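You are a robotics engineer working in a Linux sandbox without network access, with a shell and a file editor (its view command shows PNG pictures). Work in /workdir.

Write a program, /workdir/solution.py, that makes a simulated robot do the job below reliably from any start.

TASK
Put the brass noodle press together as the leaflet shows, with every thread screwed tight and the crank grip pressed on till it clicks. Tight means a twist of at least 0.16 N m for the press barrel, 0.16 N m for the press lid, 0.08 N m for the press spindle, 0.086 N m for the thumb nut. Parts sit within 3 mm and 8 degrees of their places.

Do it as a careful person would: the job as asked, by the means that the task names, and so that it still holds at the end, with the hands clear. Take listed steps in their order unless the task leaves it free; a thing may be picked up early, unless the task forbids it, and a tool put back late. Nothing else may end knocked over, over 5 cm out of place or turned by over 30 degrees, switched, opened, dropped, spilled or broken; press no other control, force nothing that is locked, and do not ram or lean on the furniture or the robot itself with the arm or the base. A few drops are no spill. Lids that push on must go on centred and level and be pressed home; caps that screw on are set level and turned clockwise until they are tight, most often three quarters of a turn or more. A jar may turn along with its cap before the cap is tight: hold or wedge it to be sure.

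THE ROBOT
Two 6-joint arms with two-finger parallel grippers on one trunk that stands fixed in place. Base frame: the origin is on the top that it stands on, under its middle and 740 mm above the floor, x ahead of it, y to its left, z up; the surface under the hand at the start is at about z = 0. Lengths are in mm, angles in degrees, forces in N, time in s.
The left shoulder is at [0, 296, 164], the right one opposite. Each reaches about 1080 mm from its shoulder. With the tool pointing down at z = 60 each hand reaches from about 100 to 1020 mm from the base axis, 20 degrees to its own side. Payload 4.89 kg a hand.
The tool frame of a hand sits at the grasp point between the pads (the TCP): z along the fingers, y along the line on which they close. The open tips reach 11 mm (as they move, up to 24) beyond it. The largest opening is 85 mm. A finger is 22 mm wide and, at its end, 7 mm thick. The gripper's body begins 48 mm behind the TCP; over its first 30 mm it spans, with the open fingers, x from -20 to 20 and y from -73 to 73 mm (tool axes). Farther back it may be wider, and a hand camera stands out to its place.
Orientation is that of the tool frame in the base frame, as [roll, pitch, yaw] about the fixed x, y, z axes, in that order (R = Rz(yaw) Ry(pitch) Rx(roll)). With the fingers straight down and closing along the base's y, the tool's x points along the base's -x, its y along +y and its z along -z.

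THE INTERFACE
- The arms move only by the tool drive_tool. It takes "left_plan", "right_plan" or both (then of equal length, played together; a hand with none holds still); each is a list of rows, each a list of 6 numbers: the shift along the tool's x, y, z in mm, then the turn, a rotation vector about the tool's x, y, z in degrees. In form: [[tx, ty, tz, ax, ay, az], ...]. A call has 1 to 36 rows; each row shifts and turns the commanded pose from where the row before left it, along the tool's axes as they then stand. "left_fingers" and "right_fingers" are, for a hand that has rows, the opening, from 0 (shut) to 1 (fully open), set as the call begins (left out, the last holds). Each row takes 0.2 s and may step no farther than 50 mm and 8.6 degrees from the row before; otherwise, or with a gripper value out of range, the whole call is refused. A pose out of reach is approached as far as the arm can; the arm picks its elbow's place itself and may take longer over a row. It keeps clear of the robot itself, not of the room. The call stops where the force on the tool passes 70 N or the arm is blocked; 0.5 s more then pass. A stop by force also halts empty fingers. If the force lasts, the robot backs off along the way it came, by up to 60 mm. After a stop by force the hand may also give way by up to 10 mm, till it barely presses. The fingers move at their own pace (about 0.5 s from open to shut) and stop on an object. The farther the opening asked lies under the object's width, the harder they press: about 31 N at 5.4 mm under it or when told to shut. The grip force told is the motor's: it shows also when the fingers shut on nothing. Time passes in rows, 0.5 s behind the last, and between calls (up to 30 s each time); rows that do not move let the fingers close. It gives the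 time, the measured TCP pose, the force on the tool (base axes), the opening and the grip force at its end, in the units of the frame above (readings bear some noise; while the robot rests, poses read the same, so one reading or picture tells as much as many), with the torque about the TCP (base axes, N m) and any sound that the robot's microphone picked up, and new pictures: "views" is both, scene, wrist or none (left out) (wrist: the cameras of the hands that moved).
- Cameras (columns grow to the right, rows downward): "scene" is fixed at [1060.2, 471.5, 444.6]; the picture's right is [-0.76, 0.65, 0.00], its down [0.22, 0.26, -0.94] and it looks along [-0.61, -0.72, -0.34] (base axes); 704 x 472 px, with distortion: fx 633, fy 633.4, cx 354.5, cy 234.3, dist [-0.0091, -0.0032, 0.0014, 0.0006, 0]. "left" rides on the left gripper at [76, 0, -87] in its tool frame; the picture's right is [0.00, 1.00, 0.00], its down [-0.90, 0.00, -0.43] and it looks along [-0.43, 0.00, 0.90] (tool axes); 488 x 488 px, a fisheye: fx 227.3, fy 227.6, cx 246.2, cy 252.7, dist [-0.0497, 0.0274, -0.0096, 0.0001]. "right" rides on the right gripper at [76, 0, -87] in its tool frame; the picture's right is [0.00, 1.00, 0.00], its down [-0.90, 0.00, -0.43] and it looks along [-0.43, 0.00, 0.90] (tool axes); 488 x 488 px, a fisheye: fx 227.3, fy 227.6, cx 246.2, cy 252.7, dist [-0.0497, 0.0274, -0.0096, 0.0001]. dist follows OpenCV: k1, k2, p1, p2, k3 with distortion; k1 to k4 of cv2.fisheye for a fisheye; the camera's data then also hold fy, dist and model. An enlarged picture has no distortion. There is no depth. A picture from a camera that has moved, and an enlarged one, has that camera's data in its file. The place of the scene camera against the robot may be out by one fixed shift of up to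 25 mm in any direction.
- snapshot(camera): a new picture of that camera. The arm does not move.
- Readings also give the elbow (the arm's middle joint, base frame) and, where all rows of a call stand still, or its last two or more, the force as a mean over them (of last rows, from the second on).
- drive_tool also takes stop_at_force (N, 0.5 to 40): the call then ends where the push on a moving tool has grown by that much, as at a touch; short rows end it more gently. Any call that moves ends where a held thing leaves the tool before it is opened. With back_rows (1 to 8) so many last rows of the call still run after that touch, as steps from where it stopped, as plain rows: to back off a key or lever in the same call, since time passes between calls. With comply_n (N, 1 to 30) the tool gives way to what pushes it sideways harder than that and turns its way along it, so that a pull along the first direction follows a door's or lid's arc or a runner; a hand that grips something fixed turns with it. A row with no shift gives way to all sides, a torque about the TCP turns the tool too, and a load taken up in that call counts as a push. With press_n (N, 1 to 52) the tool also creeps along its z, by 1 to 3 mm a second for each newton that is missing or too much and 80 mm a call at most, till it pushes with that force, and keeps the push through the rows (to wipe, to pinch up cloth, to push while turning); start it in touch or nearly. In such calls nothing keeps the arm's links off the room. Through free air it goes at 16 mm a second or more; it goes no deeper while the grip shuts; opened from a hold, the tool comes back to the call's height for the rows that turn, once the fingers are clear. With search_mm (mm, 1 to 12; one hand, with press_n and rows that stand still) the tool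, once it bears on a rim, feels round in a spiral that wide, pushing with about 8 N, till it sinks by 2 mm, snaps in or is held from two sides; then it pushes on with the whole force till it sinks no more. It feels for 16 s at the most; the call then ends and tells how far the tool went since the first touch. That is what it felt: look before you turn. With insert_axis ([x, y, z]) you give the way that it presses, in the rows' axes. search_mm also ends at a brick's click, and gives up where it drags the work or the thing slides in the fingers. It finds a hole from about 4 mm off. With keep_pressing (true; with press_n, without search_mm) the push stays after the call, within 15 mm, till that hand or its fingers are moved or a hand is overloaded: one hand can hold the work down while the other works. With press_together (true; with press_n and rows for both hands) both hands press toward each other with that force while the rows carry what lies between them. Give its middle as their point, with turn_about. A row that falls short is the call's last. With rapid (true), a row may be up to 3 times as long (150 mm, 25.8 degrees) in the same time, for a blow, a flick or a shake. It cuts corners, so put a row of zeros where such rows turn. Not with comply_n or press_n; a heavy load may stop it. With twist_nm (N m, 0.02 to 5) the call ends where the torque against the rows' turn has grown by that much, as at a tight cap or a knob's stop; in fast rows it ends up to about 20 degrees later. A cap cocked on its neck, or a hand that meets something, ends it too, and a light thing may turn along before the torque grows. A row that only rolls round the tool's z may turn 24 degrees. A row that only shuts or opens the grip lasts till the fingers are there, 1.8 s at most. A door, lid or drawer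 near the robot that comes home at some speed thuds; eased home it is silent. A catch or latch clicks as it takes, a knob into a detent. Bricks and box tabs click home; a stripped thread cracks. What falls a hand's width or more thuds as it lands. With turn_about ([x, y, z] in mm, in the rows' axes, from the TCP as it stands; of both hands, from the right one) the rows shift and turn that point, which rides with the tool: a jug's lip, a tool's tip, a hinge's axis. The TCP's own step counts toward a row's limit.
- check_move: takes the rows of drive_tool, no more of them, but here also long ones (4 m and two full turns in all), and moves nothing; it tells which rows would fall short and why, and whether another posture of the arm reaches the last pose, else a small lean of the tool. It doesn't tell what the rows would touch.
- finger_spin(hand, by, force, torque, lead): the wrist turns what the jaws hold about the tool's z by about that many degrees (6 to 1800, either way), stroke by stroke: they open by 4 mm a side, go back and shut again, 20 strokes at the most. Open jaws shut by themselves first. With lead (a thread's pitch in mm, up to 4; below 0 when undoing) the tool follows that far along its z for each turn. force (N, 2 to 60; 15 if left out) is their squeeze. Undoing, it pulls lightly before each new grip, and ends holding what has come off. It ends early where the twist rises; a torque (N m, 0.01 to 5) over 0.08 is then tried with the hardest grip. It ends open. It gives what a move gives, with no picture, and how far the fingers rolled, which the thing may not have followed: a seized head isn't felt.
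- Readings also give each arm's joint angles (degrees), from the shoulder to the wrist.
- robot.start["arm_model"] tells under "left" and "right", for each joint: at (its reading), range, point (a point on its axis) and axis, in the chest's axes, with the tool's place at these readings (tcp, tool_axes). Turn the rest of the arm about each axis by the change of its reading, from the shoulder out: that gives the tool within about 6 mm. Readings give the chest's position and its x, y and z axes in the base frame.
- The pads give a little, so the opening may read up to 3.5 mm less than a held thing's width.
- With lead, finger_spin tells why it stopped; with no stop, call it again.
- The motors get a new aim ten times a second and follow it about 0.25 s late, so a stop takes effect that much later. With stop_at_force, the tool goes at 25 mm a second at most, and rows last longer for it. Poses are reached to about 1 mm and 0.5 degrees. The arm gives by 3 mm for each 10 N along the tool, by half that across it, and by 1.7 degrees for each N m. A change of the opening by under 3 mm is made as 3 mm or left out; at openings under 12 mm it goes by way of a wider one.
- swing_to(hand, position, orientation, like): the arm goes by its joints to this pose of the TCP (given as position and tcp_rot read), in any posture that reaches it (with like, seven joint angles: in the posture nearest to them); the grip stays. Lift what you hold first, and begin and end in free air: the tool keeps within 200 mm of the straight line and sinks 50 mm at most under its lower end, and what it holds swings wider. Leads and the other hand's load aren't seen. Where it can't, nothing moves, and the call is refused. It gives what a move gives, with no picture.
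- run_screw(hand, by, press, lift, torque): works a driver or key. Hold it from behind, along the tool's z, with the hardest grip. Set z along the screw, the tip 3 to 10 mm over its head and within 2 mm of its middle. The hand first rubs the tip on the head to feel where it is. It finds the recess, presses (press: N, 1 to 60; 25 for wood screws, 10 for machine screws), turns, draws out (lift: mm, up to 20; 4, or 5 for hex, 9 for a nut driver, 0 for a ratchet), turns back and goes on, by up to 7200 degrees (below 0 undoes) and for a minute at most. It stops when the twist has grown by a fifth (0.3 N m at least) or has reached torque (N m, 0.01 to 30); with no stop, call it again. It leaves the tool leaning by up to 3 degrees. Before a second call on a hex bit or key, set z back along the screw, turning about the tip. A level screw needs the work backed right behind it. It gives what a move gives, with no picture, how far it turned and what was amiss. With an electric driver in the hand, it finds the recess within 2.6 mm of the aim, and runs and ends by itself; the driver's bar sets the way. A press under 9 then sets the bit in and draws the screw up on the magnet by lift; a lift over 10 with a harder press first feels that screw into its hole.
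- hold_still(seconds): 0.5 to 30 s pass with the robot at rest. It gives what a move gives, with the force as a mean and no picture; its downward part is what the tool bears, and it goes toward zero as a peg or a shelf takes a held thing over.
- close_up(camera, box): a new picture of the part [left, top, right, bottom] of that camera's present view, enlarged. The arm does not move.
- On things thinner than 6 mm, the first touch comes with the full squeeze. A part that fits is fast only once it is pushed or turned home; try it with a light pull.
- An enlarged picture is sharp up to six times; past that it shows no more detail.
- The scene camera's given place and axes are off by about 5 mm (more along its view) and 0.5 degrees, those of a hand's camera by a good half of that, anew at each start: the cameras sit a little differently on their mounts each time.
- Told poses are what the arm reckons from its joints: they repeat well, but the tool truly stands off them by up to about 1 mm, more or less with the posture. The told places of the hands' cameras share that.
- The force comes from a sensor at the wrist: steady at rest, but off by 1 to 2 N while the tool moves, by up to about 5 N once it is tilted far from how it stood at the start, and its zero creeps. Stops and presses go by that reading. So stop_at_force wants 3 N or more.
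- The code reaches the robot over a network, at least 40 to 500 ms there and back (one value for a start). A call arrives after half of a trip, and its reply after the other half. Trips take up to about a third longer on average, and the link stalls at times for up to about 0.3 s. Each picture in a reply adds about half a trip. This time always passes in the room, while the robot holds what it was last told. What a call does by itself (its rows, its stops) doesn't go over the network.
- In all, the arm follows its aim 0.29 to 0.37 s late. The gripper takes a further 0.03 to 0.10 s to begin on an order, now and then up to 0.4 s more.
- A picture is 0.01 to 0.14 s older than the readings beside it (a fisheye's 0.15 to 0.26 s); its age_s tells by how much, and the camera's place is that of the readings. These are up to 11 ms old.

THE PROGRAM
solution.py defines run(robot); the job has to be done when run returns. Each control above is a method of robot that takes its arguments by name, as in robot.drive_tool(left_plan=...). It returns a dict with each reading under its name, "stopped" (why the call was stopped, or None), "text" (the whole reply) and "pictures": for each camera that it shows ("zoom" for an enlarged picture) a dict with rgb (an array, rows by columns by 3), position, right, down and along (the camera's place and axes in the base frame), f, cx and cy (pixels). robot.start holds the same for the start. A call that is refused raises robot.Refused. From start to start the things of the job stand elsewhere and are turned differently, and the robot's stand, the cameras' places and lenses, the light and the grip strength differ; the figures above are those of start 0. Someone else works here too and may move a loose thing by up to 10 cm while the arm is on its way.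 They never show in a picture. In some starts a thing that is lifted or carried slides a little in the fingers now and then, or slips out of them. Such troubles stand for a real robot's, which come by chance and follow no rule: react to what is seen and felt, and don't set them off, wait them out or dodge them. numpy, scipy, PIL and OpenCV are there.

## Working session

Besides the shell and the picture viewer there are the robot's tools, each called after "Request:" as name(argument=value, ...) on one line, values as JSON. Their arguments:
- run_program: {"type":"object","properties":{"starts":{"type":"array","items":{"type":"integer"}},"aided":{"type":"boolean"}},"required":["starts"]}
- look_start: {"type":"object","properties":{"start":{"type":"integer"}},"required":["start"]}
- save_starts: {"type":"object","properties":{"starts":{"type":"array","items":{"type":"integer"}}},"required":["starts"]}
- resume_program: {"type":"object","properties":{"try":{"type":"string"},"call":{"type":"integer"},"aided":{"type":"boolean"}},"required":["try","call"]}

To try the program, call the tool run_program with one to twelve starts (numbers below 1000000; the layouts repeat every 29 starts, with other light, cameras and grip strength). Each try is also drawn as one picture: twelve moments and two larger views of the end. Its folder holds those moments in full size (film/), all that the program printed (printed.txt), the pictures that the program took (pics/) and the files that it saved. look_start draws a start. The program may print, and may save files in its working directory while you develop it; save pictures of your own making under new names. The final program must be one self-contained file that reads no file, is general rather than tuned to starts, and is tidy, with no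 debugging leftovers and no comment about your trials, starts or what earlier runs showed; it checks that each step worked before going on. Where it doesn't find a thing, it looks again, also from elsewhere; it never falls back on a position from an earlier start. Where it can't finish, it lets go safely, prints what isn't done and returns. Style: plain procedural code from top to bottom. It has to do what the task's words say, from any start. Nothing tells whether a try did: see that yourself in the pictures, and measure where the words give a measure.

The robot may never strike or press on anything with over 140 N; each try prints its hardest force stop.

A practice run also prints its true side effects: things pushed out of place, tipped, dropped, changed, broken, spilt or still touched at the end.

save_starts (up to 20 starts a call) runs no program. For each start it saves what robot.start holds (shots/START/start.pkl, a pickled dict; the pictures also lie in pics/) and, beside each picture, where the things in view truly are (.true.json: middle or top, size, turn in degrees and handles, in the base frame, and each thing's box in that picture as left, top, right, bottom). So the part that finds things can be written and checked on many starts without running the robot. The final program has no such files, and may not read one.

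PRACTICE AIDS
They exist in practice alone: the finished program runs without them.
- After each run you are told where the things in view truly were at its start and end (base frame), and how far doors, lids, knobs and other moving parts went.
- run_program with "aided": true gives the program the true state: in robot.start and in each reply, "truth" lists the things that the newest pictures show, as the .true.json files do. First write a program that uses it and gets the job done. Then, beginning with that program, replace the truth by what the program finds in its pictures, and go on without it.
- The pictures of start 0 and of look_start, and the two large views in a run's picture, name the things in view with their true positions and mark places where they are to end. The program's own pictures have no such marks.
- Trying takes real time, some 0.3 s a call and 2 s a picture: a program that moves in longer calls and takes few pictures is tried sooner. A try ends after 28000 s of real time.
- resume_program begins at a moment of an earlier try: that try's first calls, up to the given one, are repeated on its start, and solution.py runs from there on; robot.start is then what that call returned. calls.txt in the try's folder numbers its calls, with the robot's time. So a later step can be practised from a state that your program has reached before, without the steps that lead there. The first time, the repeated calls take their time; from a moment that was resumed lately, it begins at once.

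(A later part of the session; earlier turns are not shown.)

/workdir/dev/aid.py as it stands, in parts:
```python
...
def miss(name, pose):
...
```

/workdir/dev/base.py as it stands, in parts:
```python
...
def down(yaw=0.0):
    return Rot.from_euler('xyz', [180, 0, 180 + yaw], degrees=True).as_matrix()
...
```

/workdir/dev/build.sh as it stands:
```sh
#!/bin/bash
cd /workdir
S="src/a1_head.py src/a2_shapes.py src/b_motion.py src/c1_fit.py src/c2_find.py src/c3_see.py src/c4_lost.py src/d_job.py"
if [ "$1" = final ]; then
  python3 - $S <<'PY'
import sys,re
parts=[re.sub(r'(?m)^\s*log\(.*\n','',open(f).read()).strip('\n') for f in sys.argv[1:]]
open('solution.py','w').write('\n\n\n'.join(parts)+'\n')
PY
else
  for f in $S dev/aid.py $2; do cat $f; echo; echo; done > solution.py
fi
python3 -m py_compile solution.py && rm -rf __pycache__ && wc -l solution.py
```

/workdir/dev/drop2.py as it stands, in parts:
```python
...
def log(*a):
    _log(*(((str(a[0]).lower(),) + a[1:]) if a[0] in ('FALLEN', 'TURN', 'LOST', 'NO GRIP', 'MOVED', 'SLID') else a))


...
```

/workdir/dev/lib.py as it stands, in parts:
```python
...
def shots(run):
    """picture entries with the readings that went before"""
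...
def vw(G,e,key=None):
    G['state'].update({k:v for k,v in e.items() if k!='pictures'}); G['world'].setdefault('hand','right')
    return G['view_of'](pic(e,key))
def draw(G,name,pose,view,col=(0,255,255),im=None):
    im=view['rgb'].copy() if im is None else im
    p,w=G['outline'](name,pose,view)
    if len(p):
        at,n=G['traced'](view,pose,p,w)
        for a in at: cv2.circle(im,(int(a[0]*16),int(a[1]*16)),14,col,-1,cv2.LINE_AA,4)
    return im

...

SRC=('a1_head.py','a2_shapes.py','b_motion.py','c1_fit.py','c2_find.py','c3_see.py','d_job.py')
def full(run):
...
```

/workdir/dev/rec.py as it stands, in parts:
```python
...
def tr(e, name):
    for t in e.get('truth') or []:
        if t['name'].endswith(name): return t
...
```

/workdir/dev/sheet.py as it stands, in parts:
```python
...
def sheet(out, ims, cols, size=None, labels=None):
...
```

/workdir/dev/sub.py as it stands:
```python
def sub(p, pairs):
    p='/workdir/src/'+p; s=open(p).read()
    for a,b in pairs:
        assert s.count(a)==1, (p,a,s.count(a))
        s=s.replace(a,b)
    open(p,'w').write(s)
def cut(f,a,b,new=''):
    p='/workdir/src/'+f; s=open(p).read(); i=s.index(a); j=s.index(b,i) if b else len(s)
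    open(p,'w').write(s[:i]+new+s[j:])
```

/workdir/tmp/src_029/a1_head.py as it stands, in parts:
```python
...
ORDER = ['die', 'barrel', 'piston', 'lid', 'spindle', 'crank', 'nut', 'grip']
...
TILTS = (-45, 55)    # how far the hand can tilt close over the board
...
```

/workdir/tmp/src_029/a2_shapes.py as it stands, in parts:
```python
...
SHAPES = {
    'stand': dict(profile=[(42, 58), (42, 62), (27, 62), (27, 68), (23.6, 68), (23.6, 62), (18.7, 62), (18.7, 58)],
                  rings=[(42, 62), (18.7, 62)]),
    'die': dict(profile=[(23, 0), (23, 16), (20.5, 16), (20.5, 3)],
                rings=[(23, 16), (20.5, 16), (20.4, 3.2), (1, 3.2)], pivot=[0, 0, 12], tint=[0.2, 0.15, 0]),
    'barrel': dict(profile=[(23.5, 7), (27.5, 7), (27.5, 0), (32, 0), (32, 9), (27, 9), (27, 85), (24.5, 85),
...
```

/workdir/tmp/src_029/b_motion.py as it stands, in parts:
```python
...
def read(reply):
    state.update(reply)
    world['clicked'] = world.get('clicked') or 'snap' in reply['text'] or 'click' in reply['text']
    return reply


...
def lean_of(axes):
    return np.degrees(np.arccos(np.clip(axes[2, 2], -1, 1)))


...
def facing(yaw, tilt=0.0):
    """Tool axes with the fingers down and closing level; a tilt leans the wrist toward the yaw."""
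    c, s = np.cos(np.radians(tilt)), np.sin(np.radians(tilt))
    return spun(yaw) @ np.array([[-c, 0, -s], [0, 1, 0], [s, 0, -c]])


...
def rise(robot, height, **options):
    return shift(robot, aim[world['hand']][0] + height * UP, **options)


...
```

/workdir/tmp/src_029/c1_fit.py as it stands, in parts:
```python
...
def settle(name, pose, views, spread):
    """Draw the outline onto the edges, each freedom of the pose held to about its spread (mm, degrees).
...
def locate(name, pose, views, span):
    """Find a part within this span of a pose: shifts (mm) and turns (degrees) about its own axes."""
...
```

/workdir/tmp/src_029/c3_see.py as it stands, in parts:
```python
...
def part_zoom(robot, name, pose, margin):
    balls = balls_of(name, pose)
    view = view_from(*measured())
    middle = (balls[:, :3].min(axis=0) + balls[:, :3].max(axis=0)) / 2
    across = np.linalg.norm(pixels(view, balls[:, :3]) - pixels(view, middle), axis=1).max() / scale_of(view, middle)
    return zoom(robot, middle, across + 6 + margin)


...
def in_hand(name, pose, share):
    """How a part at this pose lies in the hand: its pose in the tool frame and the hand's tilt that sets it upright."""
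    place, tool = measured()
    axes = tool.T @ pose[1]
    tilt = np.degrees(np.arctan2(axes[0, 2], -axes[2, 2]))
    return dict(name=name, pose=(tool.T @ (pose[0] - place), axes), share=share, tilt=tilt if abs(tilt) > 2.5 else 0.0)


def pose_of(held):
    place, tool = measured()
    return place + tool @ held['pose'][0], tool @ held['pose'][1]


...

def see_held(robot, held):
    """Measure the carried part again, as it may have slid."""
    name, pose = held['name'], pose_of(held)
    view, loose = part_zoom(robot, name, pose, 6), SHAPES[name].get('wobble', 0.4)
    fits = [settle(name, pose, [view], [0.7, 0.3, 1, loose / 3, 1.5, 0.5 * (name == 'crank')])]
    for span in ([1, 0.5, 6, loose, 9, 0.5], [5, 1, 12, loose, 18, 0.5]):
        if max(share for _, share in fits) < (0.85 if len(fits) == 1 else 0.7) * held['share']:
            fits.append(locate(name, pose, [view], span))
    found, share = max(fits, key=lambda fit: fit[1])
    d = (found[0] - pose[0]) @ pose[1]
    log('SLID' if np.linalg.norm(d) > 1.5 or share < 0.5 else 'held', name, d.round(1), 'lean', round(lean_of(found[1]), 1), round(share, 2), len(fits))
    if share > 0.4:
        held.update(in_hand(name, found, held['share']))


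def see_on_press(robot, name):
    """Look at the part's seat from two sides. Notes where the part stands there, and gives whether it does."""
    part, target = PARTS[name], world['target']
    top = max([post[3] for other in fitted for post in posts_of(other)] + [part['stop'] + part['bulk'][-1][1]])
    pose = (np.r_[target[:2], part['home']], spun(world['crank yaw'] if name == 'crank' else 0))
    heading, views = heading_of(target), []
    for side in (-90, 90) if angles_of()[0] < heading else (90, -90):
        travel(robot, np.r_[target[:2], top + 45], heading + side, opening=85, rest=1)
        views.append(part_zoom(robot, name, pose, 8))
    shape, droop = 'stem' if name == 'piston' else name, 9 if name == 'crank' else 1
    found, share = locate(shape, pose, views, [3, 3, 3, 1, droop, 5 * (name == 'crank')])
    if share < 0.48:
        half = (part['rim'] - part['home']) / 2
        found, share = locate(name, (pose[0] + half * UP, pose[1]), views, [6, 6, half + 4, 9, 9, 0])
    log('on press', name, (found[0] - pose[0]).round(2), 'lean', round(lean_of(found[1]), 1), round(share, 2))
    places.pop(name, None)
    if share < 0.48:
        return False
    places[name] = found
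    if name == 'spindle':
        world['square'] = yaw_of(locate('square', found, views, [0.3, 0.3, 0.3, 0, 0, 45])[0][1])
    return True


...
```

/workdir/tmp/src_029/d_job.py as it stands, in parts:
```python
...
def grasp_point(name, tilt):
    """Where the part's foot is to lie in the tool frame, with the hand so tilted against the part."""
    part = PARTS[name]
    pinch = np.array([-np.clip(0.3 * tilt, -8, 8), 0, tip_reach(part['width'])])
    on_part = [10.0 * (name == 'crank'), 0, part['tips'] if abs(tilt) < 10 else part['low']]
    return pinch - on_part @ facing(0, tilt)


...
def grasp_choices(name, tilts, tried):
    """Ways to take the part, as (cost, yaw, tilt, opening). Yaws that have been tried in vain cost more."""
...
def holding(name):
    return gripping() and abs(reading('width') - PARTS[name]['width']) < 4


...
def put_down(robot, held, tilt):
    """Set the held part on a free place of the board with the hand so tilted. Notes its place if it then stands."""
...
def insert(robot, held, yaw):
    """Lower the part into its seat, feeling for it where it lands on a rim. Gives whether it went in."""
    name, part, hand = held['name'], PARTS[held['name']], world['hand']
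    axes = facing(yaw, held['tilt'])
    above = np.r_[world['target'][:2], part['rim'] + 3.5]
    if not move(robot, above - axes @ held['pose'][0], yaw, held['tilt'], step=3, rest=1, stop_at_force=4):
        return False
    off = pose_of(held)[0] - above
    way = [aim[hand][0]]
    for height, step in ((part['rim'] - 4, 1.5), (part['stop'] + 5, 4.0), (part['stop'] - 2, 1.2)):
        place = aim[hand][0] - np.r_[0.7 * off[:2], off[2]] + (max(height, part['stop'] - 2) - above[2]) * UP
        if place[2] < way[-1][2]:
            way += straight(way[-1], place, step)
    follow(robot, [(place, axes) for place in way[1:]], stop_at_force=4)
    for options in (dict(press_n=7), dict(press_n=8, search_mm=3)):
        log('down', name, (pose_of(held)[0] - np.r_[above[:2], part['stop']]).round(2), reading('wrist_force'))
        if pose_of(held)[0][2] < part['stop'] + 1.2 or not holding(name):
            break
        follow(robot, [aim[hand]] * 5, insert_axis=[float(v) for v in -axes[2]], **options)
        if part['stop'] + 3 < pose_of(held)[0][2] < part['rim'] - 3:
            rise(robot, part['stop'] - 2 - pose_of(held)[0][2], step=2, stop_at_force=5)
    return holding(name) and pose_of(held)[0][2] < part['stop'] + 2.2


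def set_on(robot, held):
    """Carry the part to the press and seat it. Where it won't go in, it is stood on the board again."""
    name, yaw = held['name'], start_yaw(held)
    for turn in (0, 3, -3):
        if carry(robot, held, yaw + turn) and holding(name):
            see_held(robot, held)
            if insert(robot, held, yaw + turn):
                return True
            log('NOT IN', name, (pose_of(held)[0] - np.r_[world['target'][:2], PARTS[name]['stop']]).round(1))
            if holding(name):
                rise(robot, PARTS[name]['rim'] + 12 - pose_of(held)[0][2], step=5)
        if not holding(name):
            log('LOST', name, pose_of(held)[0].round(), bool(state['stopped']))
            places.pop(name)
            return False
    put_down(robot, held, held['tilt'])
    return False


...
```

View /workdir/tmp/s.png

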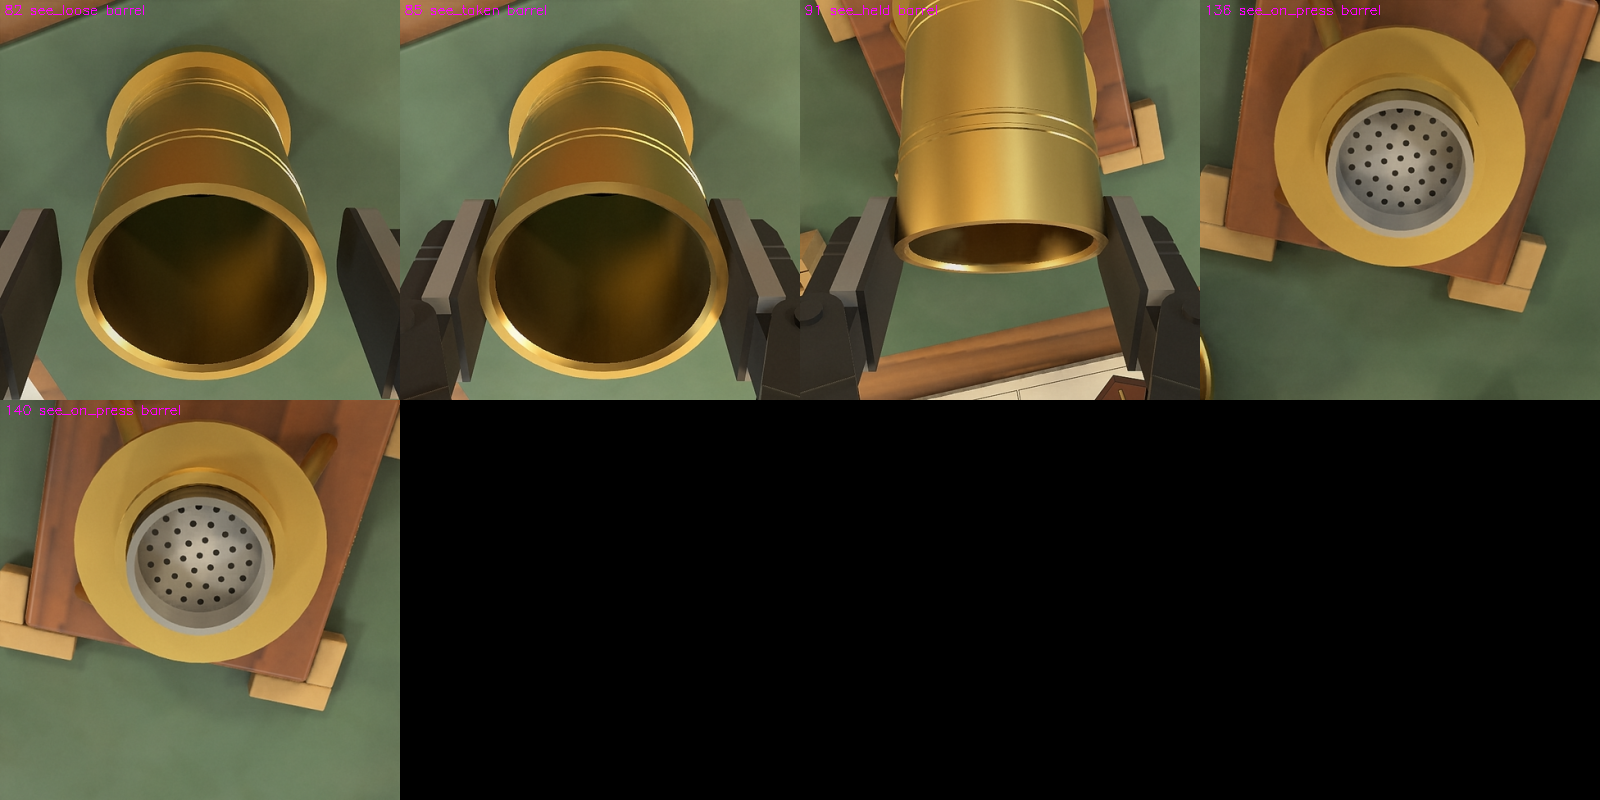

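```bash
cd /workdir && python3 - <<'E'
import re,glob,numpy as np
rat={};down={}
for f in sorted(glob.glob('runs/02*/log.txt')+glob.glob('runs/01[89]*/log.txt')):
    last={}
    for l in open(f):
        m=re.match(r'\d+ taken (\w+) ([\d.]+)',l)
        if m: last[m[1]]=float(m[2])
        m=re.match(r'\d+ (held|SLID) (\w+) \[.*\] lean ([\d.]+) ([\d.]+)',l)
        if m and m[2] in last: rat.setdefault(m[2],[]).append((float(m[4])/last[m[2]],float(m[4]),last[m[2]],float(m[3])))
        m=re.match(r'\d+ down (\w+) \[([^\]]*)\]',l)
        if m: down.setdefault(m[1],[]).append(np.array(m[2].split(),float))
for k,v in rat.items():
    v=np.array(v); d=np.array(down[k])
    print(k,len(v),'ratio',np.sort(v[:,0])[:3].round(2),'share',np.sort(v[:,1])[:3],'taken',np.sort(v[:,2])[:3],'lean',np.sort(v[:,3])[-4:],'| z',np.sort(d[:,2])[:3],'xy',np.sort(np.hypot(d[:,0],d[:,1]))[-3:].round(1))
E
cat dev/sub.py; cat dev/drop2.py
```

```text
die 63 ratio [0.94 0.95 0.96] share [0.89 0.91 0.91] taken [0.9  0.9  0.91] lean [0.5 0.5 0.5 0.7] | z [-0.63 -0.54 -0.51] xy [0.7 0.7 0.7]
barrel 61 ratio [0.23 0.84 0.85] share [0.21 0.73 0.73] taken [0.82 0.84 0.84] lean [ 0.7  0.7  0.8 17.6] | z [-0.72 -0.7  -0.68] xy [0.8 1.  1. ]
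piston 58 ratio [0.92 0.92 0.93] share [0.71 0.78 0.78] taken [0.72 0.78 0.8 ] lean [0.7 0.8 0.8 0.9] | z [-0.2  -0.11 -0.08] xy [0.7 0.8 0.9]
lid 58 ratio [0.86 0.87 0.87] share [0.68 0.7  0.7 ] taken [0.75 0.75 0.75] lean [0.7 0.8 0.9 0.9] | z [-0.32 -0.29 -0.26] xy [0.8 0.8 0.8]
spindle 57 ratio [0.83 0.87 0.9 ] share [0.5  0.54 0.55] taken [0.54 0.55 0.58] lean [1.5 1.5 1.7 1.8] | z [-1.58 -1.44 -1.23] xy [1.  1.1 1.1]
crank 48 ratio [0.84 0.85 0.85] share [0.69 0.74 0.76] taken [0.82 0.83 0.85] lean [1.1 1.6 2.7 3.1] | z [-2.63 -1.67 -1.58] xy [0.8 0.9 1. ]
nut 45 ratio [0.84 0.86 0.87] share [0.58 0.63 0.64] taken [0.64 0.66 0.66] lean [0.9 1.2 1.2 1.4] | z [-1.86 -1.83 -1.63] xy [1.  1.1 1.1]
grip 44 ratio [0.9  0.91 0.91] share [0.73 0.74 0.75] taken [0.64 0.65 0.67] lean [1.6 1.9 3.2 6.7] | z [-0.74 -0.71 -0.7 ] xy [0.8 1.  1.2]
def sub(p, pairs):
    p='/workdir/src/'+p; s=open(p).read()
    for a,b in pairs:
        assert s.count(a)==1, (p,a,s.count(a))
        s=s.replace(a,b)
    open(p,'w').write(s)
def cut(f,a,b,new=''):
    p='/workdir/src/'+f; s=open(p).read(); i=s.index(a); j=s.index(b,i) if b else len(s)
    open(p,'w').write(s[:i]+new+s[j:])
rng = np.random.default_rng()
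DROP = {d.split('*')[0]: int((d + '*1').split('*')[1]) for d in DROPS}
_carry, _fit_part, _log = carry, fit_part, log


class Dropped(Exception):
    pass


def log(*a):
    _log(*(((str(a[0]).lower(),) + a[1:]) if a[0] in ('FALLEN', 'TURN', 'LOST', 'NO GRIP', 'MOVED', 'SLID') else a))


def carry(robot, held, yaw):
    name = held['name']
    if not DROP.get(name):
        return _carry(robot, held, yaw)
    DROP[name] -= 1
    start = aim[world['hand']][0]
    target = np.r_[world['target'][:2], PARTS[name]['rim'] + 12] - facing(yaw, held['tilt']) @ held['pose'][0]
    away = max(np.linalg.norm((start - target)[:2]), 1)
    f = 1 - rng.uniform(15, max(20, min(away, 170))) / away
    place = np.r_[(start + f * (target - start))[:2], start[2] + (rng.uniform(0.4, 1) if (1 - f) * away > 110 else 1) * (target[2] - start[2])]
    travel(robot, place, angles_of()[0] + max(f, 0) * (yaw - angles_of()[0]), held['tilt'], held)
    log('drop', name, pose_of(held)[0].round())
    set_fingers(robot, reading('width') + 8)
    raise Dropped


def fit_part(robot, name):
    while True:
        try:
            return _fit_part(robot, name)
        except Dropped:
            places.pop(name, None)
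```

```bash
cd /workdir && python3 - <<'E'
import sys; sys.path.insert(0,'dev')
from sub import *
cut('c3_see.py','def see_held(','def see_on_press(','''def see_held(robot, held):
    """Measure the carried part again, as it may have slid or swung round between the pads.
    Gives whether it shows, and still lies straight enough in the hand to be set on."""
    name, pose, tilt = held['name'], pose_of(held), held['tilt']
    view, loose = part_zoom(robot, name, pose, 6), SHAPES[name].get('wobble', 0.4)
    fits = [settle(name, pose, [view], [0.7, 0.3, 1, loose / 3, 1.5, 0.5 * (name == 'crank')])]
    for enough, span in ((0.85, [1, 0.5, 6, loose, 9, 0.5]), (0.7, [5, 1, 12, loose, 18, 0.5])):
        if max(share for _, share in fits) < enough * held['share']:
            fits.append(locate(name, pose, [view], span))
    if max(share for _, share in fits) < 0.7 * held['share']:
        fits.append(locate('whole ' + name, pose, [part_zoom(robot, name, pose, 20)], [12, 0.4, 16, 0.4, 75, 0.5]))
    found, share = max(fits, key=lambda fit: fit[1])
    log('SLID' if np.linalg.norm(found[0] - pose[0]) > 1.5 or share < 0.5 else 'held', name, ((found[0] - pose[0]) @ pose[1]).round(1), 'lean', round(lean_of(found[1]), 1), round(share, 2), len(fits), miss(name, found))
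    if share < 0.55 * held['share']:
        return False
    held.update(in_hand(name, found, held['share']))
    return abs(held['tilt'] - tilt) < 12


''')
sub('d_job.py',[("""            see_held(robot, held)
            if insert(""","""            if not see_held(robot, held):
                break
            if insert("""),
("""    put_down(robot, held, held['tilt'])
    return False
""","""    put_down(robot, held, np.clip(held['tilt'], *TILTS))
    return False
"""),
("""    return holding(name) and pose_of(held)[0][2] < part['stop'] + 2.2
""","""    off = pose_of(held)[0] - np.r_[above[:2], part['stop']]
    return holding(name) and -6 < off[2] < 2.2 and np.linalg.norm(off[:2]) < 4.5
""")])
E
cat > tmp/t4.py <<'E'
import sys,time; sys.path.insert(0,'/workdir/dev')
from lib import *
run='/workdir/runs/029_start65'; G=full(run); S=shots(run)
e=[e for e in S if e['tag']=='see_held barrel'][0]; v=vw(G,e)
place,tool=G['measured']()
loc=np.array([-0.19,0.03,82.53]); ahead=np.cross(tool[:,1],-tool[:,2]); axes=np.column_stack([ahead,np.cross(-tool[:,2],ahead),-tool[:,2]])
pose=(place+tool@loc,axes)
ims=[]
for nm in ('barrel','whole barrel'):
    t=time.time(); f,s=G['locate'](nm,pose,[v],[12,0.4,16,0.4,75,0.5]); print(nm,time.time()-t,f[0]+42.5*f[1][:,2],G['lean_of'](f[1]),s,G['in_hand']('barrel',f,s)['tilt'])
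    ims.append(draw(G,nm,f,v))
sheet('/workdir/tmp/s.png',ims,2,500,['a','b'])
E
python3 tmp/t4.py
```

```text
barrel 2.308377742767334 [ 589.1623054  -166.43124525  125.66106414] 38.52388627042248 0.3485001333531142 -39.02297736424614
whole barrel 2.5226707458496094 [ 589.1623054  -166.43124525  125.66106414] 38.523886270422345 0.34850013335308544 -39.02297736424601
```

View /workdir/tmp/s.png

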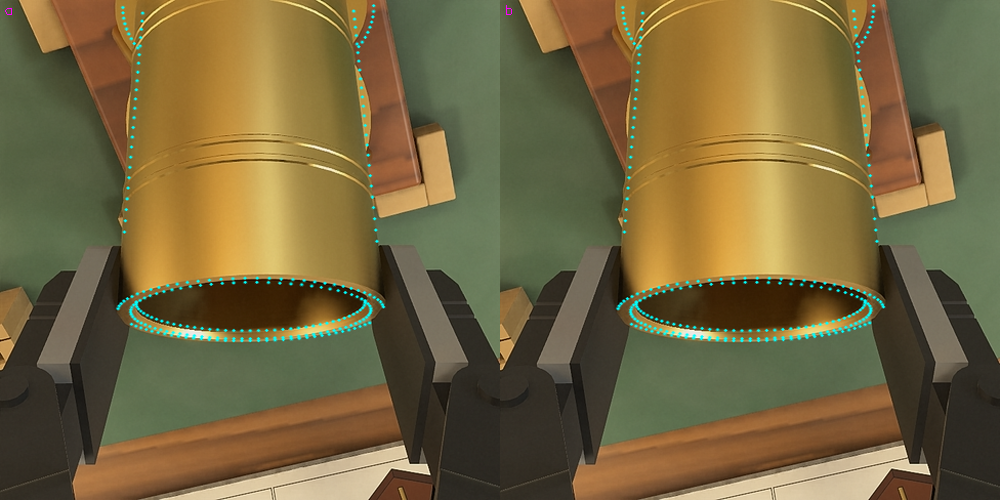

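```bash
cd /workdir && sed -i 's/\[12,0.4,16,0.4,75,0.5\]/[12,1,16,1.7,75,0.5]/' tmp/t4.py && python3 tmp/t4.py && sed -i 's/\[12, 0.4, 16, 0.4, 75, 0.5\]/[12, 1, 16, 1.7, 75, 0.5]/' src/c3_see.py
```

```text
barrel 6.467474699020386 [ 589.38186442 -165.35039362  125.8033546 ] 38.305228508621305 0.47105085412323494 -38.79708105935346
whole barrel 7.180058479309082 [ 589.18914136 -165.26033047  125.56771629] 38.3201123043895 0.5121798904921007 -38.80951285029521
```

```bash
cd /workdir && python3 - <<'E'
import sys; sys.path.insert(0,'dev')
from sub import *
sub('c3_see.py',[("""    if share < 0.55 * held['share']:
        return False
    held.update(in_hand(name, found, held['share']))
    return abs(held['tilt'] - tilt) < 12
""","""    if share > 0.35:
        held.update(in_hand(name, found, held['share']))
    return share > 0.55 * held['share'] and abs(held['tilt'] - tilt) < 12
""")])
E
cat > dev/swivel.py <<'E'
rng = np.random.default_rng()
SWIVEL = set(ORDER)
_pick, _best_grasp, _log = pick, best_grasp, log


def log(*a):
    _log(*(((str(a[0]).lower(),) + a[1:]) if a[0] in ('FALLEN', 'TURN', 'LOST', 'NO GRIP', 'MOVED', 'SLID') else a))


def pick(robot, name, tried):
    global best_grasp
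    if name not in SWIVEL:
        return _pick(robot, name, tried)
    tilts = [int(s * rng.uniform(14, 40)) for s in (1, -1)]
    choices = [min(grasp_choices(name, [t], tried)) for t in tilts]
    choices = [c for c in choices if c[0] < 45]
    if not choices:
        SWIVEL.discard(name)
        return _pick(robot, name, tried)
    choice = choices[rng.integers(len(choices))]
    best_grasp = lambda *a: choice[1:]
    held = _pick(robot, name, tried)
    best_grasp = _best_grasp
    if held:
        SWIVEL.discard(name)
        log('swivel', name, choice[2])
        rise(robot, 15)
        held.update(tilt=0.0, pose=(grasp_point(name, 0), facing(0).T))
    return held
E
dev/build.sh dev dev/swivel.py
```

```text
1746 solution.py
```

Request:
run_program(starts=[1,7,12,14], aided=true)

```text
start 1: the program ran to its end; ended at 715 s after 459 calls; force stops 0; side effects: none; picture: runs/030_start1/film.png
truly, at the start (base frame, mm): noodle die middle [552.0, -29.0, 20.0], turned 73.0 degrees; press piston middle [567.0, -265.0, 42.0], turned 93.0 degrees; press crank middle [635.0, 31.0, 36.0], turned 90.0 degrees; press barrel middle [432.0, -442.0, 55.0], turned 79.0 degrees; press lid middle [569.0, -491.0, 26.0], turned 97.0 degrees; press spindle middle [620.0, -276.0, 42.0], turned -27.0 degrees; thumb nut middle [567.0, 50.0, 20.0], turned -69.0 degrees; crank grip middle [509.0, 42.0, 32.0], turned -95.0 degrees; press stand middle [565.0, -160.0, 40.0], turned 90.0 degrees; tambi press leaflet middle [228.0, -124.0, 133.0], turned 91.0 degrees; maize cup middle [280.0, -680.0, 168.0], turned -90.0 degrees; tambi press work board middle [555.0, -160.0, 20.0], turned 90.0 degrees
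truly, at the end (base frame, mm): noodle die middle [565.0, -160.0, 70.0], turned 127.0 degrees; press piston middle [565.0, -160.0, 108.0], turned 113.0 degrees; press crank middle [566.0, -129.0, 194.0], turned 89.0 degrees; press barrel middle [565.0, -160.0, 105.0], turned -65.0 degrees; press lid middle [565.0, -160.0, 151.0], turned -22.0 degrees; press spindle middle [565.0, -160.0, 170.0], turned 90.0 degrees; thumb nut middle [565.0, -160.0, 196.0], turned -162.0 degrees; crank grip middle [567.0, -96.0, 208.0], turned -108.0 degrees; press stand middle [565.0, -160.0, 40.0], turned 90.0 degrees; tambi press work board middle [555.0, -160.0, 20.0], turned 90.0 degrees; tambi press leaflet middle [228.0, -124.0, 133.0], turned 91.0 degrees
475 NOT IN crank [ 1.4  0.6 32.8]
479 NOT IN crank [-0.1  0.6 33. ]
482 NOT IN crank [-0.1 -0.2 31.9]
The press is assembled.

start 7: the program ran to its end; ended at 872 s after 443 calls; force stops 0; side effects: none; picture: runs/030_start7/film.png
truly, at the start (base frame, mm): noodle die middle [520.0, -334.0, 20.0], turned -18.0 degrees; press piston middle [703.0, -209.0, 42.0], turned -53.0 degrees; press crank middle [635.0, 31.0, 36.0], turned 90.0 degrees; press barrel middle [437.0, -412.0, 55.0], turned 94.0 degrees; press lid middle [697.0, -333.0, 26.0], turned 171.0 degrees; press spindle middle [649.0, 138.0, 42.0], turned 180.0 degrees; thumb nut middle [499.0, 102.0, 20.0], turned -21.0 degrees; crank grip middle [583.0, 19.0, 32.0], turned 123.0 degrees; press stand middle [565.0, -160.0, 40.0], turned 90.0 degrees; tambi press work board middle [555.0, -160.0, 20.0], turned 90.0 degrees
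truly, at the end (base frame, mm): noodle die middle [564.0, -159.0, 70.0], turned -28.0 degrees; press piston middle [565.0, -159.0, 108.0], turned -41.0 degrees; press crank middle [565.0, -128.0, 194.0], turned 88.0 degrees; press barrel middle [565.0, -159.0, 105.0], turned -106.0 degrees; press lid middle [565.0, -159.0, 151.0], turned 141.0 degrees; press spindle middle [565.0, -159.0, 170.0], turned -1.0 degrees; thumb nut middle [565.0, -159.0, 196.0], turned -172.0 degrees; crank grip middle [566.0, -96.0, 208.0], turned 93.0 degrees; press stand middle [565.0, -159.0, 40.0], turned 90.0 degrees; tambi press work board middle [555.0, -160.0, 20.0], turned 90.0 degrees; tambi press leaflet middle [233.0, -154.0, 133.0], turned 91.0 degrees
582 NOT IN crank [ 0.7  1.6 31.6]
588 NOT IN crank [ 0.5  0.4 28.1]
593 NOT IN crank [ 0.6  0.1 25. ]
The press is assembled.

start 12: the program ran to its end; ended at 742 s after 451 calls; force stops 0; side effects: none; picture: runs/030_start12/film.png
truly, at the start (base frame, mm): noodle die middle [552.0, -184.0, 20.0], turned 46.0 degrees; press piston middle [785.0, -147.0, 42.0], turned 48.0 degrees; press crank middle [427.0, 118.0, 36.0], turned 135.0 degrees; press barrel middle [542.0, 97.0, 55.0], turned -103.0 degrees; press lid middle [689.0, -93.0, 26.0], turned 90.0 degrees; press spindle middle [350.0, -110.0, 42.0], turned -100.0 degrees; thumb nut middle [362.0, 64.0, 20.0], turned 177.0 degrees; crank grip middle [341.0, 13.0, 32.0], turned -165.0 degrees; tambi press leaflet middle [296.0, -326.0, 133.0], turned 130.0 degrees; press stand middle [513.0, -67.0, 40.0], turned 135.0 degrees; tambi press work board middle [506.0, -74.0, 20.0], turned 135.0 degrees
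truly, at the end (base frame, mm): noodle die middle [513.0, -67.0, 70.0], turned 124.0 degrees; press piston middle [513.0, -68.0, 108.0], turned 77.0 degrees; press crank middle [492.0, -44.0, 194.0], turned 133.0 degrees; press barrel middle [513.0, -67.0, 105.0], turned -23.0 degrees; press lid middle [513.0, -67.0, 151.0], turned 45.0 degrees; press spindle middle [513.0, -67.0, 170.0], turned 44.0 degrees; thumb nut middle [513.0, -67.0, 196.0], turned -94.0 degrees; crank grip middle [470.0, -21.0, 208.0], turned 125.0 degrees; press stand middle [513.0, -67.0, 40.0], turned 135.0 degrees; tambi press work board middle [506.0, -74.0, 20.0], turned 135.0 degrees; tambi press leaflet middle [298.0, -325.0, 133.0], turned 130.0 degrees
467 NOT IN crank [-3.3  2.3  4.2]
495 NOT IN crank [-1.7 -1.9 13.7]
514 NOT IN crank [-1.8  2.9  3.3]
The press is assembled.

start 14: the program ran to its end; ended at 747 s after 430 calls; force stops 0; side effects: none; picture: runs/030_start14/film.png
truly, at the start (base frame, mm): noodle die middle [390.0, -112.0, 20.0], turned 159.0 degrees; press piston middle [577.0, -457.0, 42.0], turned -152.0 degrees; press crank middle [585.0, 31.0, 36.0], turned 90.0 degrees; press barrel middle [362.0, -203.0, 55.0], turned -103.0 degrees; press lid middle [498.0, -369.0, 26.0], turned -174.0 degrees; press spindle middle [662.0, -110.0, 42.0], turned -166.0 degrees; thumb nut middle [527.0, 71.0, 20.0], turned 10.0 degrees; crank grip middle [543.0, 1.0, 32.0], turned 69.0 degrees; press stand middle [515.0, -160.0, 40.0], turned 90.0 degrees; tambi press work board middle [505.0, -160.0, 20.0], turned 90.0 degrees
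truly, at the end (base frame, mm): noodle die middle [515.0, -161.0, 70.0], turned 175.0 degrees; press piston middle [516.0, -160.0, 108.0], turned -78.0 degrees; press crank middle [516.0, -129.0, 194.0], turned 89.0 degrees; press barrel middle [515.0, -160.0, 105.0], turned 2.0 degrees; press lid middle [515.0, -160.0, 151.0], turned -77.0 degrees; press spindle middle [515.0, -160.0, 170.0], turned -90.0 degrees; thumb nut middle [515.0, -160.0, 196.0], turned -109.0 degrees; crank grip middle [517.0, -97.0, 208.0], turned 67.0 degrees; press stand middle [515.0, -160.0, 40.0], turned 90.0 degrees; tambi press work board middle [505.0, -160.0, 20.0], turned 90.0 degrees; tambi press leaflet middle [186.0, -107.0, 133.0], turned 96.0 degrees
496 NOT IN crank [ 1.6  2.7 31.8]
500 NOT IN crank [ 0.3 -0.2 30.3]
504 NOT IN crank [-0.2 -0.1 30.2]
The press is assembled.
```

```bash
cd /workdir && for r in runs/030_*; do echo == $r; grep -E "^[0-9]+ (swivel|slid|put down|lost|fallen|turn|no grip|NOT)" $r/log.txt | sed -e 's/  */ /g' | cut -c1-110 ; done
```

```text
== runs/030_start1
46 swivel die 23
50 slid die [ 8.2 -0.1 4.1] lean 23.1 0.95 3 err [ 3.8 0.9 10.1] tilt 23
56 put down die [0.3 0.5 3.6] 0
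91 swivel barrel -16
98 slid barrel [-21.1 -0.4 1.6] lean 15.8 0.79 3 err [11.4 -3.2 11.2] tilt 16
105 put down barrel [0.4 0.5 0.1] 1
123 slid barrel [ 0.1 -0.1 -3.1] lean 0.2 0.76 2 err [ 0.3 -0.4 0.5] tilt 0
175 swivel piston 24
179 slid piston [23.9 -0.2 11.1] lean 23.7 0.6 4 err [12.1 2.7 10.6] tilt 24
190 put down piston [ 0.9 -0.5 7.8] 0
227 swivel lid 34
233 slid lid [15.8 -0.3 2.3] lean 29.2 0.57 4 err [-6.3 1.7 14.3] tilt 29
245 put down lid [0.2 0.1 0.5] 1
331 swivel spindle -17
334 lost spindle [ 632. -273. 176.] True
351 fallen spindle [ 619. -276. 12.] 1 0.59 0
370 slid spindle [ 0.3 0. -4.1] lean 0.8 0.7 2 err [ 0.5 -0.2 -0.5] tilt 0
469 swivel crank 32
474 slid crank [ 2.1 -0.1 2.4] lean 6.7 0.66 2 err [ 0.2 4.2 12. ] tilt 32
475 NOT IN crank [ 1.4 0.6 32.8]
479 NOT IN crank [-0.1 0.6 33. ]
482 NOT IN crank [-0.1 -0.2 31.9]
489 put down crank [ 0.6 -1. 11.5] 0
504 slid crank [ 0.8 -0.1 -1.5] lean 3.4 0.87 2 err [ 0.5 -0.7 3.9] tilt 5
532 swivel nut -18
539 slid nut [-6.4 -0.2 2.4] lean 17.7 0.76 3 err [ 2.1 -0.2 4.7] tilt 18
547 put down nut [-0.1 -0.4 0.6] 0
667 swivel grip -21
672 slid grip [-13.2 0.2 3.3] lean 21.2 0.77 3 err [-6.2 -2.5 5.8] tilt 21
679 put down grip [-0.7 -0.2 1. ] 0
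== runs/030_start12
51 swivel die -16
55 slid die [-6.1 -0.1 3.8] lean 15.8 0.94 3 err [-1.9 -0.3 6.7] tilt 16
61 put down die [ 0.4 -0.3 0.7] 0
94 swivel barrel 24
99 slid barrel [32.3 0.2 5.2] lean 23.6 0.82 4 err [-16.2 2.4 14.6] tilt 24
114 put down barrel [0.6 0.4 1. ] 0
186 swivel piston -22
192 slid piston [-22.6 -0.3 10.5] lean 21.4 0.62 3 err [-10.1 -4.4 12.8] tilt 22
200 put down piston [-0.3 -0. 0.9] 0
236 swivel lid -19
243 slid lid [-10.6 0.2 1.1] lean 18.7 0.76 3 err [ 5.3 0.4 12. ] tilt 19
251 put down lid [0.3 0.3 0.1] 0
328 swivel spindle 22
332 slid spindle [16.9 -0.2 2.6] lean 20.8 0.51 3 err [ 0.3 10.8 6.7] tilt 22
339 put down spindle [ 0.6 -0.3 0.4] 0
353 slid spindle [ 0.1 0. -3. ] lean 0.7 0.62 2 err [ 0. -0. -0.3] tilt 0
448 swivel crank -16
453 slid crank [ 0.1 -0.2 -3.3] lean 10.1 0.67 2 err [-0.7 2. 15.3] tilt 16
467 NOT IN crank [-3.3 2.3 4.2]
470 slid crank [ 0.7 -0.2 -2.8] lean 2.7 0.71 2 err [-3.1 3.8 -0.1] tilt 6
495 NOT IN crank [-1.7 -1.9 13.7]
498 slid crank [-1.7 0.2 1.9] lean 2.1 0.79 2 err [-2.2 3.3 -1.3] tilt 3
514 NOT IN crank [-1.8 2.9 3.3]
524 put down crank [ 0.2 0.1 -5.2] 0
539 slid crank [ 1.2 -0.2 -1.8] lean 1.5 0.79 2 err [ 0.5 2. -1.7] tilt 0
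566 swivel nut -30
571 slid nut [-9.9 0.2 3.9] lean 30.5 0.73 4 err [ 4.7 -0.1 8.3] tilt 30
580 put down nut [-0.4 0.1 0.9] 0
695 swivel grip -35
700 slid grip [-15.9 -2.4 5.8] lean 22.9 0.51 3 err [-6.7 -4.7 6.5] tilt 36
707 put down grip [-0.2 0.4 2.5] 4
== runs/030_start14
51 swivel die 33
55 slid die [10. 0.1 3.8] lean 31.9 0.87 4 err [ 4.1 1.8 17.5] tilt 33
66 put down die [-0.7 0.3 0.9] 0
104 swivel barrel 27
111 slid barrel [35.9 0.4 6. ] lean 26.4 0.78 4 err [-17.8 5.3 18.5] tilt 27
126 put down barrel [-0.2 0. -0.1] 0
203 swivel piston -30
210 slid piston [-29.7 -0.1 14.3] lean 30.0 0.82 4 err [-14.3 -4.1 15.2] tilt 30
224 put down piston [-0.4 -0.6 0.4] 0
272 swivel lid 39
279 slid lid [10.6 0.1 1. ] lean 9.9 0.55 4 err [-2.1 0.7 6. ] tilt 10
358 swivel spindle 20
362 slid spindle [16.2 -0.8 2.3] lean 20.2 0.58 3 err [-0.8 10.7 4.1] tilt 20
370 put down spindle [-0.5 -0.4 -0.4] 1
490 swivel crank 30
494 slid crank [ 3.4 -0.6 1.6] lean 9.1 0.71 2 err [ 0.4 4.4 11.9] tilt 30
496 NOT IN crank [ 1.6 2.7 31.8]
500 NOT IN crank [ 0.3 -0.2 30.3]
504 NOT IN crank [-0.2 -0.1 30.2]
512 put down crank [-0.3 -0.2 10.1] 0
553 swivel nut -25
561 slid nut [-8.9 0.3 1.7] lean 25.1 0.73 3 err [ 2.4 -0.6 6.2] tilt 26
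569 put down nut [ 0.9 0.1 -0.1] 0
692 swivel grip -35
697 slid grip [-19.7 -0.1 5.2] lean 35.4 0.77 4 err [-10.7 -4.6 9.3] tilt 35
709 put down grip [ 0.4 -0.4 -0.1] 0
== runs/030_start7
65 swivel die 38
70 slid die [17.6 0. -7.5] lean 32.6 0.7 4 err [11.7 2.8 8.7] tilt 38
82 put down die [ 0.6 0.1 -7.3] 0
126 swivel barrel 32
135 slid barrel [20.2 0.2 1.5] lean 12.7 0.71 3 err [-8.2 3.7 8.9] tilt 13
144 put down barrel [ 0.8 -0.9 0.7] 1
233 swivel piston -22
238 slid piston [-22.7 0.3 10.1] lean 18.9 0.62 3 err [-11.6 -2. 10.7] tilt 22
247 put down piston [ 1. -0.4 0.5] 0
300 swivel lid -26
308 slid lid [-14.4 -0.2 1.5] lean 25.9 0.72 4 err [ 5.9 -0.9 13.3] tilt 26
323 put down lid [ 0.1 -0.8 0.9] 0
418 swivel spindle -23
427 slid spindle [-17.5 0.1 3.2] lean 23.7 0.65 3 err [ 6.9 -10.2 8. ] tilt 24
436 put down spindle [ 0.4 -0.5 0.8] 0
575 swivel crank 29
580 slid crank [3. 0.1 0.8] lean 7.1 0.7 2 err [-0.5 3.9 11.7] tilt 29
582 NOT IN crank [ 0.7 1.6 31.6]
585 slid crank [ 1.1 -0. -2.7] lean 2.0 0.64 2 err [0.1 2.8 8.9] tilt 22
588 NOT IN crank [ 0.5 0.4 28.1]
590 slid crank [ 2.2 0.1 -1.6] lean 6.4 0.69 2 err [-0.9 5.2 7.1] tilt 24
593 NOT IN crank [ 0.6 0.1 25. ]
602 put down crank [-0.2 0.5 6. ] 0
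649 swivel nut 32
657 slid nut [ 1.2 -0.1 6.6] lean 12.9 0.45 2 err [ 4.3 -0.9 13.4] tilt 32
665 put down nut [-0.1 -0.2 9.5] 0
808 swivel grip 24
813 slid grip [15.6 0.9 4. ] lean 23.6 0.75 4 err [7.2 3.1 4.1] tilt 24
826 put down grip [-0.2 -0.1 -0.5] 1
```

```bash
cd /workdir && cat > tmp/t5.py <<'E'
import sys,time,re; sys.path.insert(0,'/workdir/dev')
from lib import *
for run in sys.argv[1:]:
    run='/workdir/runs/'+run; G=full(run); S=shots(run)
    txt=open(run+'/log.txt').read()
    for t,name,tilt in re.findall(r'(\d+) swivel (\w+) (-?\d+)',txt):
        es=[e for e in S if e['tag']=='see_held '+name and float(t)<e['t']<float(t)+12]
        if not es: continue
        taken=float(re.findall(r'%s taken %s ([\d.]+)'%(t,name),txt)[0])
        v=vw(G,es[0]); place,tool=G['measured']()
        pose=(place+tool@G['grasp_point'](name,0),tool@G['facing'](0).T)
        loose=G['SHAPES'][name].get('wobble',0.4)
        out=[]
        for nm,span in ((name,[1,0.5,6,loose,9,0.5]),(name,[5,1,12,loose,18,0.5]),(name,[12,1,16,1.7,60,0.5]),('whole '+name,[12,1,16,1.7,60,0.5])):
            f,s=G['locate'](nm,pose,[v],span); out.append('%4.0f %.2f'%(G['in_hand'](name,f,s)['tilt'],s/taken))
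        print(run[-8:],'%8s'%name,'%4s'%tilt,'true',tr(es[0],name)['tilt'],' | '.join(out),flush=True)
E
(python3 tmp/t5.py 030_start1 030_start12 > tmp/o1.txt &  python3 tmp/t5.py 030_start14 030_start7 > tmp/o2.txt; wait); sort -k2,2 tmp/o1.txt tmp/o2.txt
```

```text
0_start1      die   23 true 23   12 0.35 |   23 0.99 |   23 0.98 |   23 0.94
0_start7      die   38 true 38   12 0.43 |   15 0.47 |   38 1.00 |   36 0.98
_start12      die  -16 true 16  -11 0.46 |  -16 0.98 |  -16 0.98 |  -16 0.97
_start14      die   33 true 33    5 0.31 |   19 0.50 |   33 1.02 |   33 0.99
0_start1      lid   34 true 29    9 0.36 |   18 0.43 |   29 1.00 |   29 0.73
0_start7      lid  -26 true 26    5 0.30 |  -19 0.43 |  -26 0.97 |  -26 0.88
_start12      lid  -19 true 19  -14 0.39 |  -19 0.93 |  -19 0.93 |  -19 0.86
_start14      lid   39 true 10   10 0.56 |   15 0.66 |    9 0.98 |    9 0.82
0_start1      nut  -18 true 18  -16 0.69 |  -18 0.88 |  -18 0.89 |  -18 0.80
0_start7      nut   32 true 32   13 0.72 |   26 0.95 |   30 1.22 |   30 1.08
_start12      nut  -30 true 30   -9 0.25 |  -19 0.26 |  -30 0.91 |  -31 0.84
_start14      nut  -25 true 26  -11 0.38 |  -25 0.86 |  -25 0.93 |  -25 0.85
0_start1     grip  -21 true 21  -10 0.52 |  -21 0.97 |  -21 0.96 |  -21 0.96
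0_start7     grip   24 true 24    8 0.58 |   17 0.57 |   24 1.01 |   24 1.01
_start12     grip  -35 true 36   -7 0.65 |  -23 0.98 |  -63 0.64 |  -63 0.64
_start14     grip  -35 true 35  -10 0.40 |  -17 0.52 |  -35 0.95 |  -35 0.95
0_start1    crank   32 true 32    7 0.75 |   19 1.07 |   21 1.08 |   28 0.99
0_start7    crank   29 true 29    8 0.84 |   20 1.03 |   21 1.04 |   28 0.95
_start12    crank  -16 true 16  -13 0.85 |  -15 0.87 |  -15 0.92 |  -15 0.91
_start14    crank   30 true 30    8 0.75 |   21 1.02 |   22 1.03 |   28 0.88
0_start1   barrel  -16 true 16   -6 0.34 |  -16 0.89 |  -16 0.90 |  -16 0.88
0_start7   barrel   32 true 13   10 0.37 |   12 0.77 |   12 0.81 |   12 0.81
_start12   barrel   24 true 24    6 0.30 |   18 0.55 |   24 0.99 |   24 0.99
_start14   barrel   27 true 27    6 0.26 |   16 0.37 |   27 0.90 |   27 0.90
0_start1   piston   24 true 24   -6 0.32 |    0 0.37 |   24 0.95 |   24 0.94
0_start7   piston  -22 true 22    3 0.28 |  -19 0.73 |  -22 0.94 |  -22 0.96
_start12   piston  -22 true 22    0 0.25 |  -21 0.75 |  -22 0.99 |  -22 1.01
_start14   piston  -30 true 30   -9 0.34 |  -13 0.32 |  -30 0.91 |  -30 0.94
0_start7  spindle  -23 true 24  -11 0.44 |  -23 1.00 |  -23 1.00 |  -23 0.88
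_start12  spindle   22 true 22    9 0.55 |   21 1.00 |   30 0.82 |   22 1.07
_start14  spindle   20 true 20   10 0.62 |   20 1.13 |   20 1.10 |   44 0.96
```

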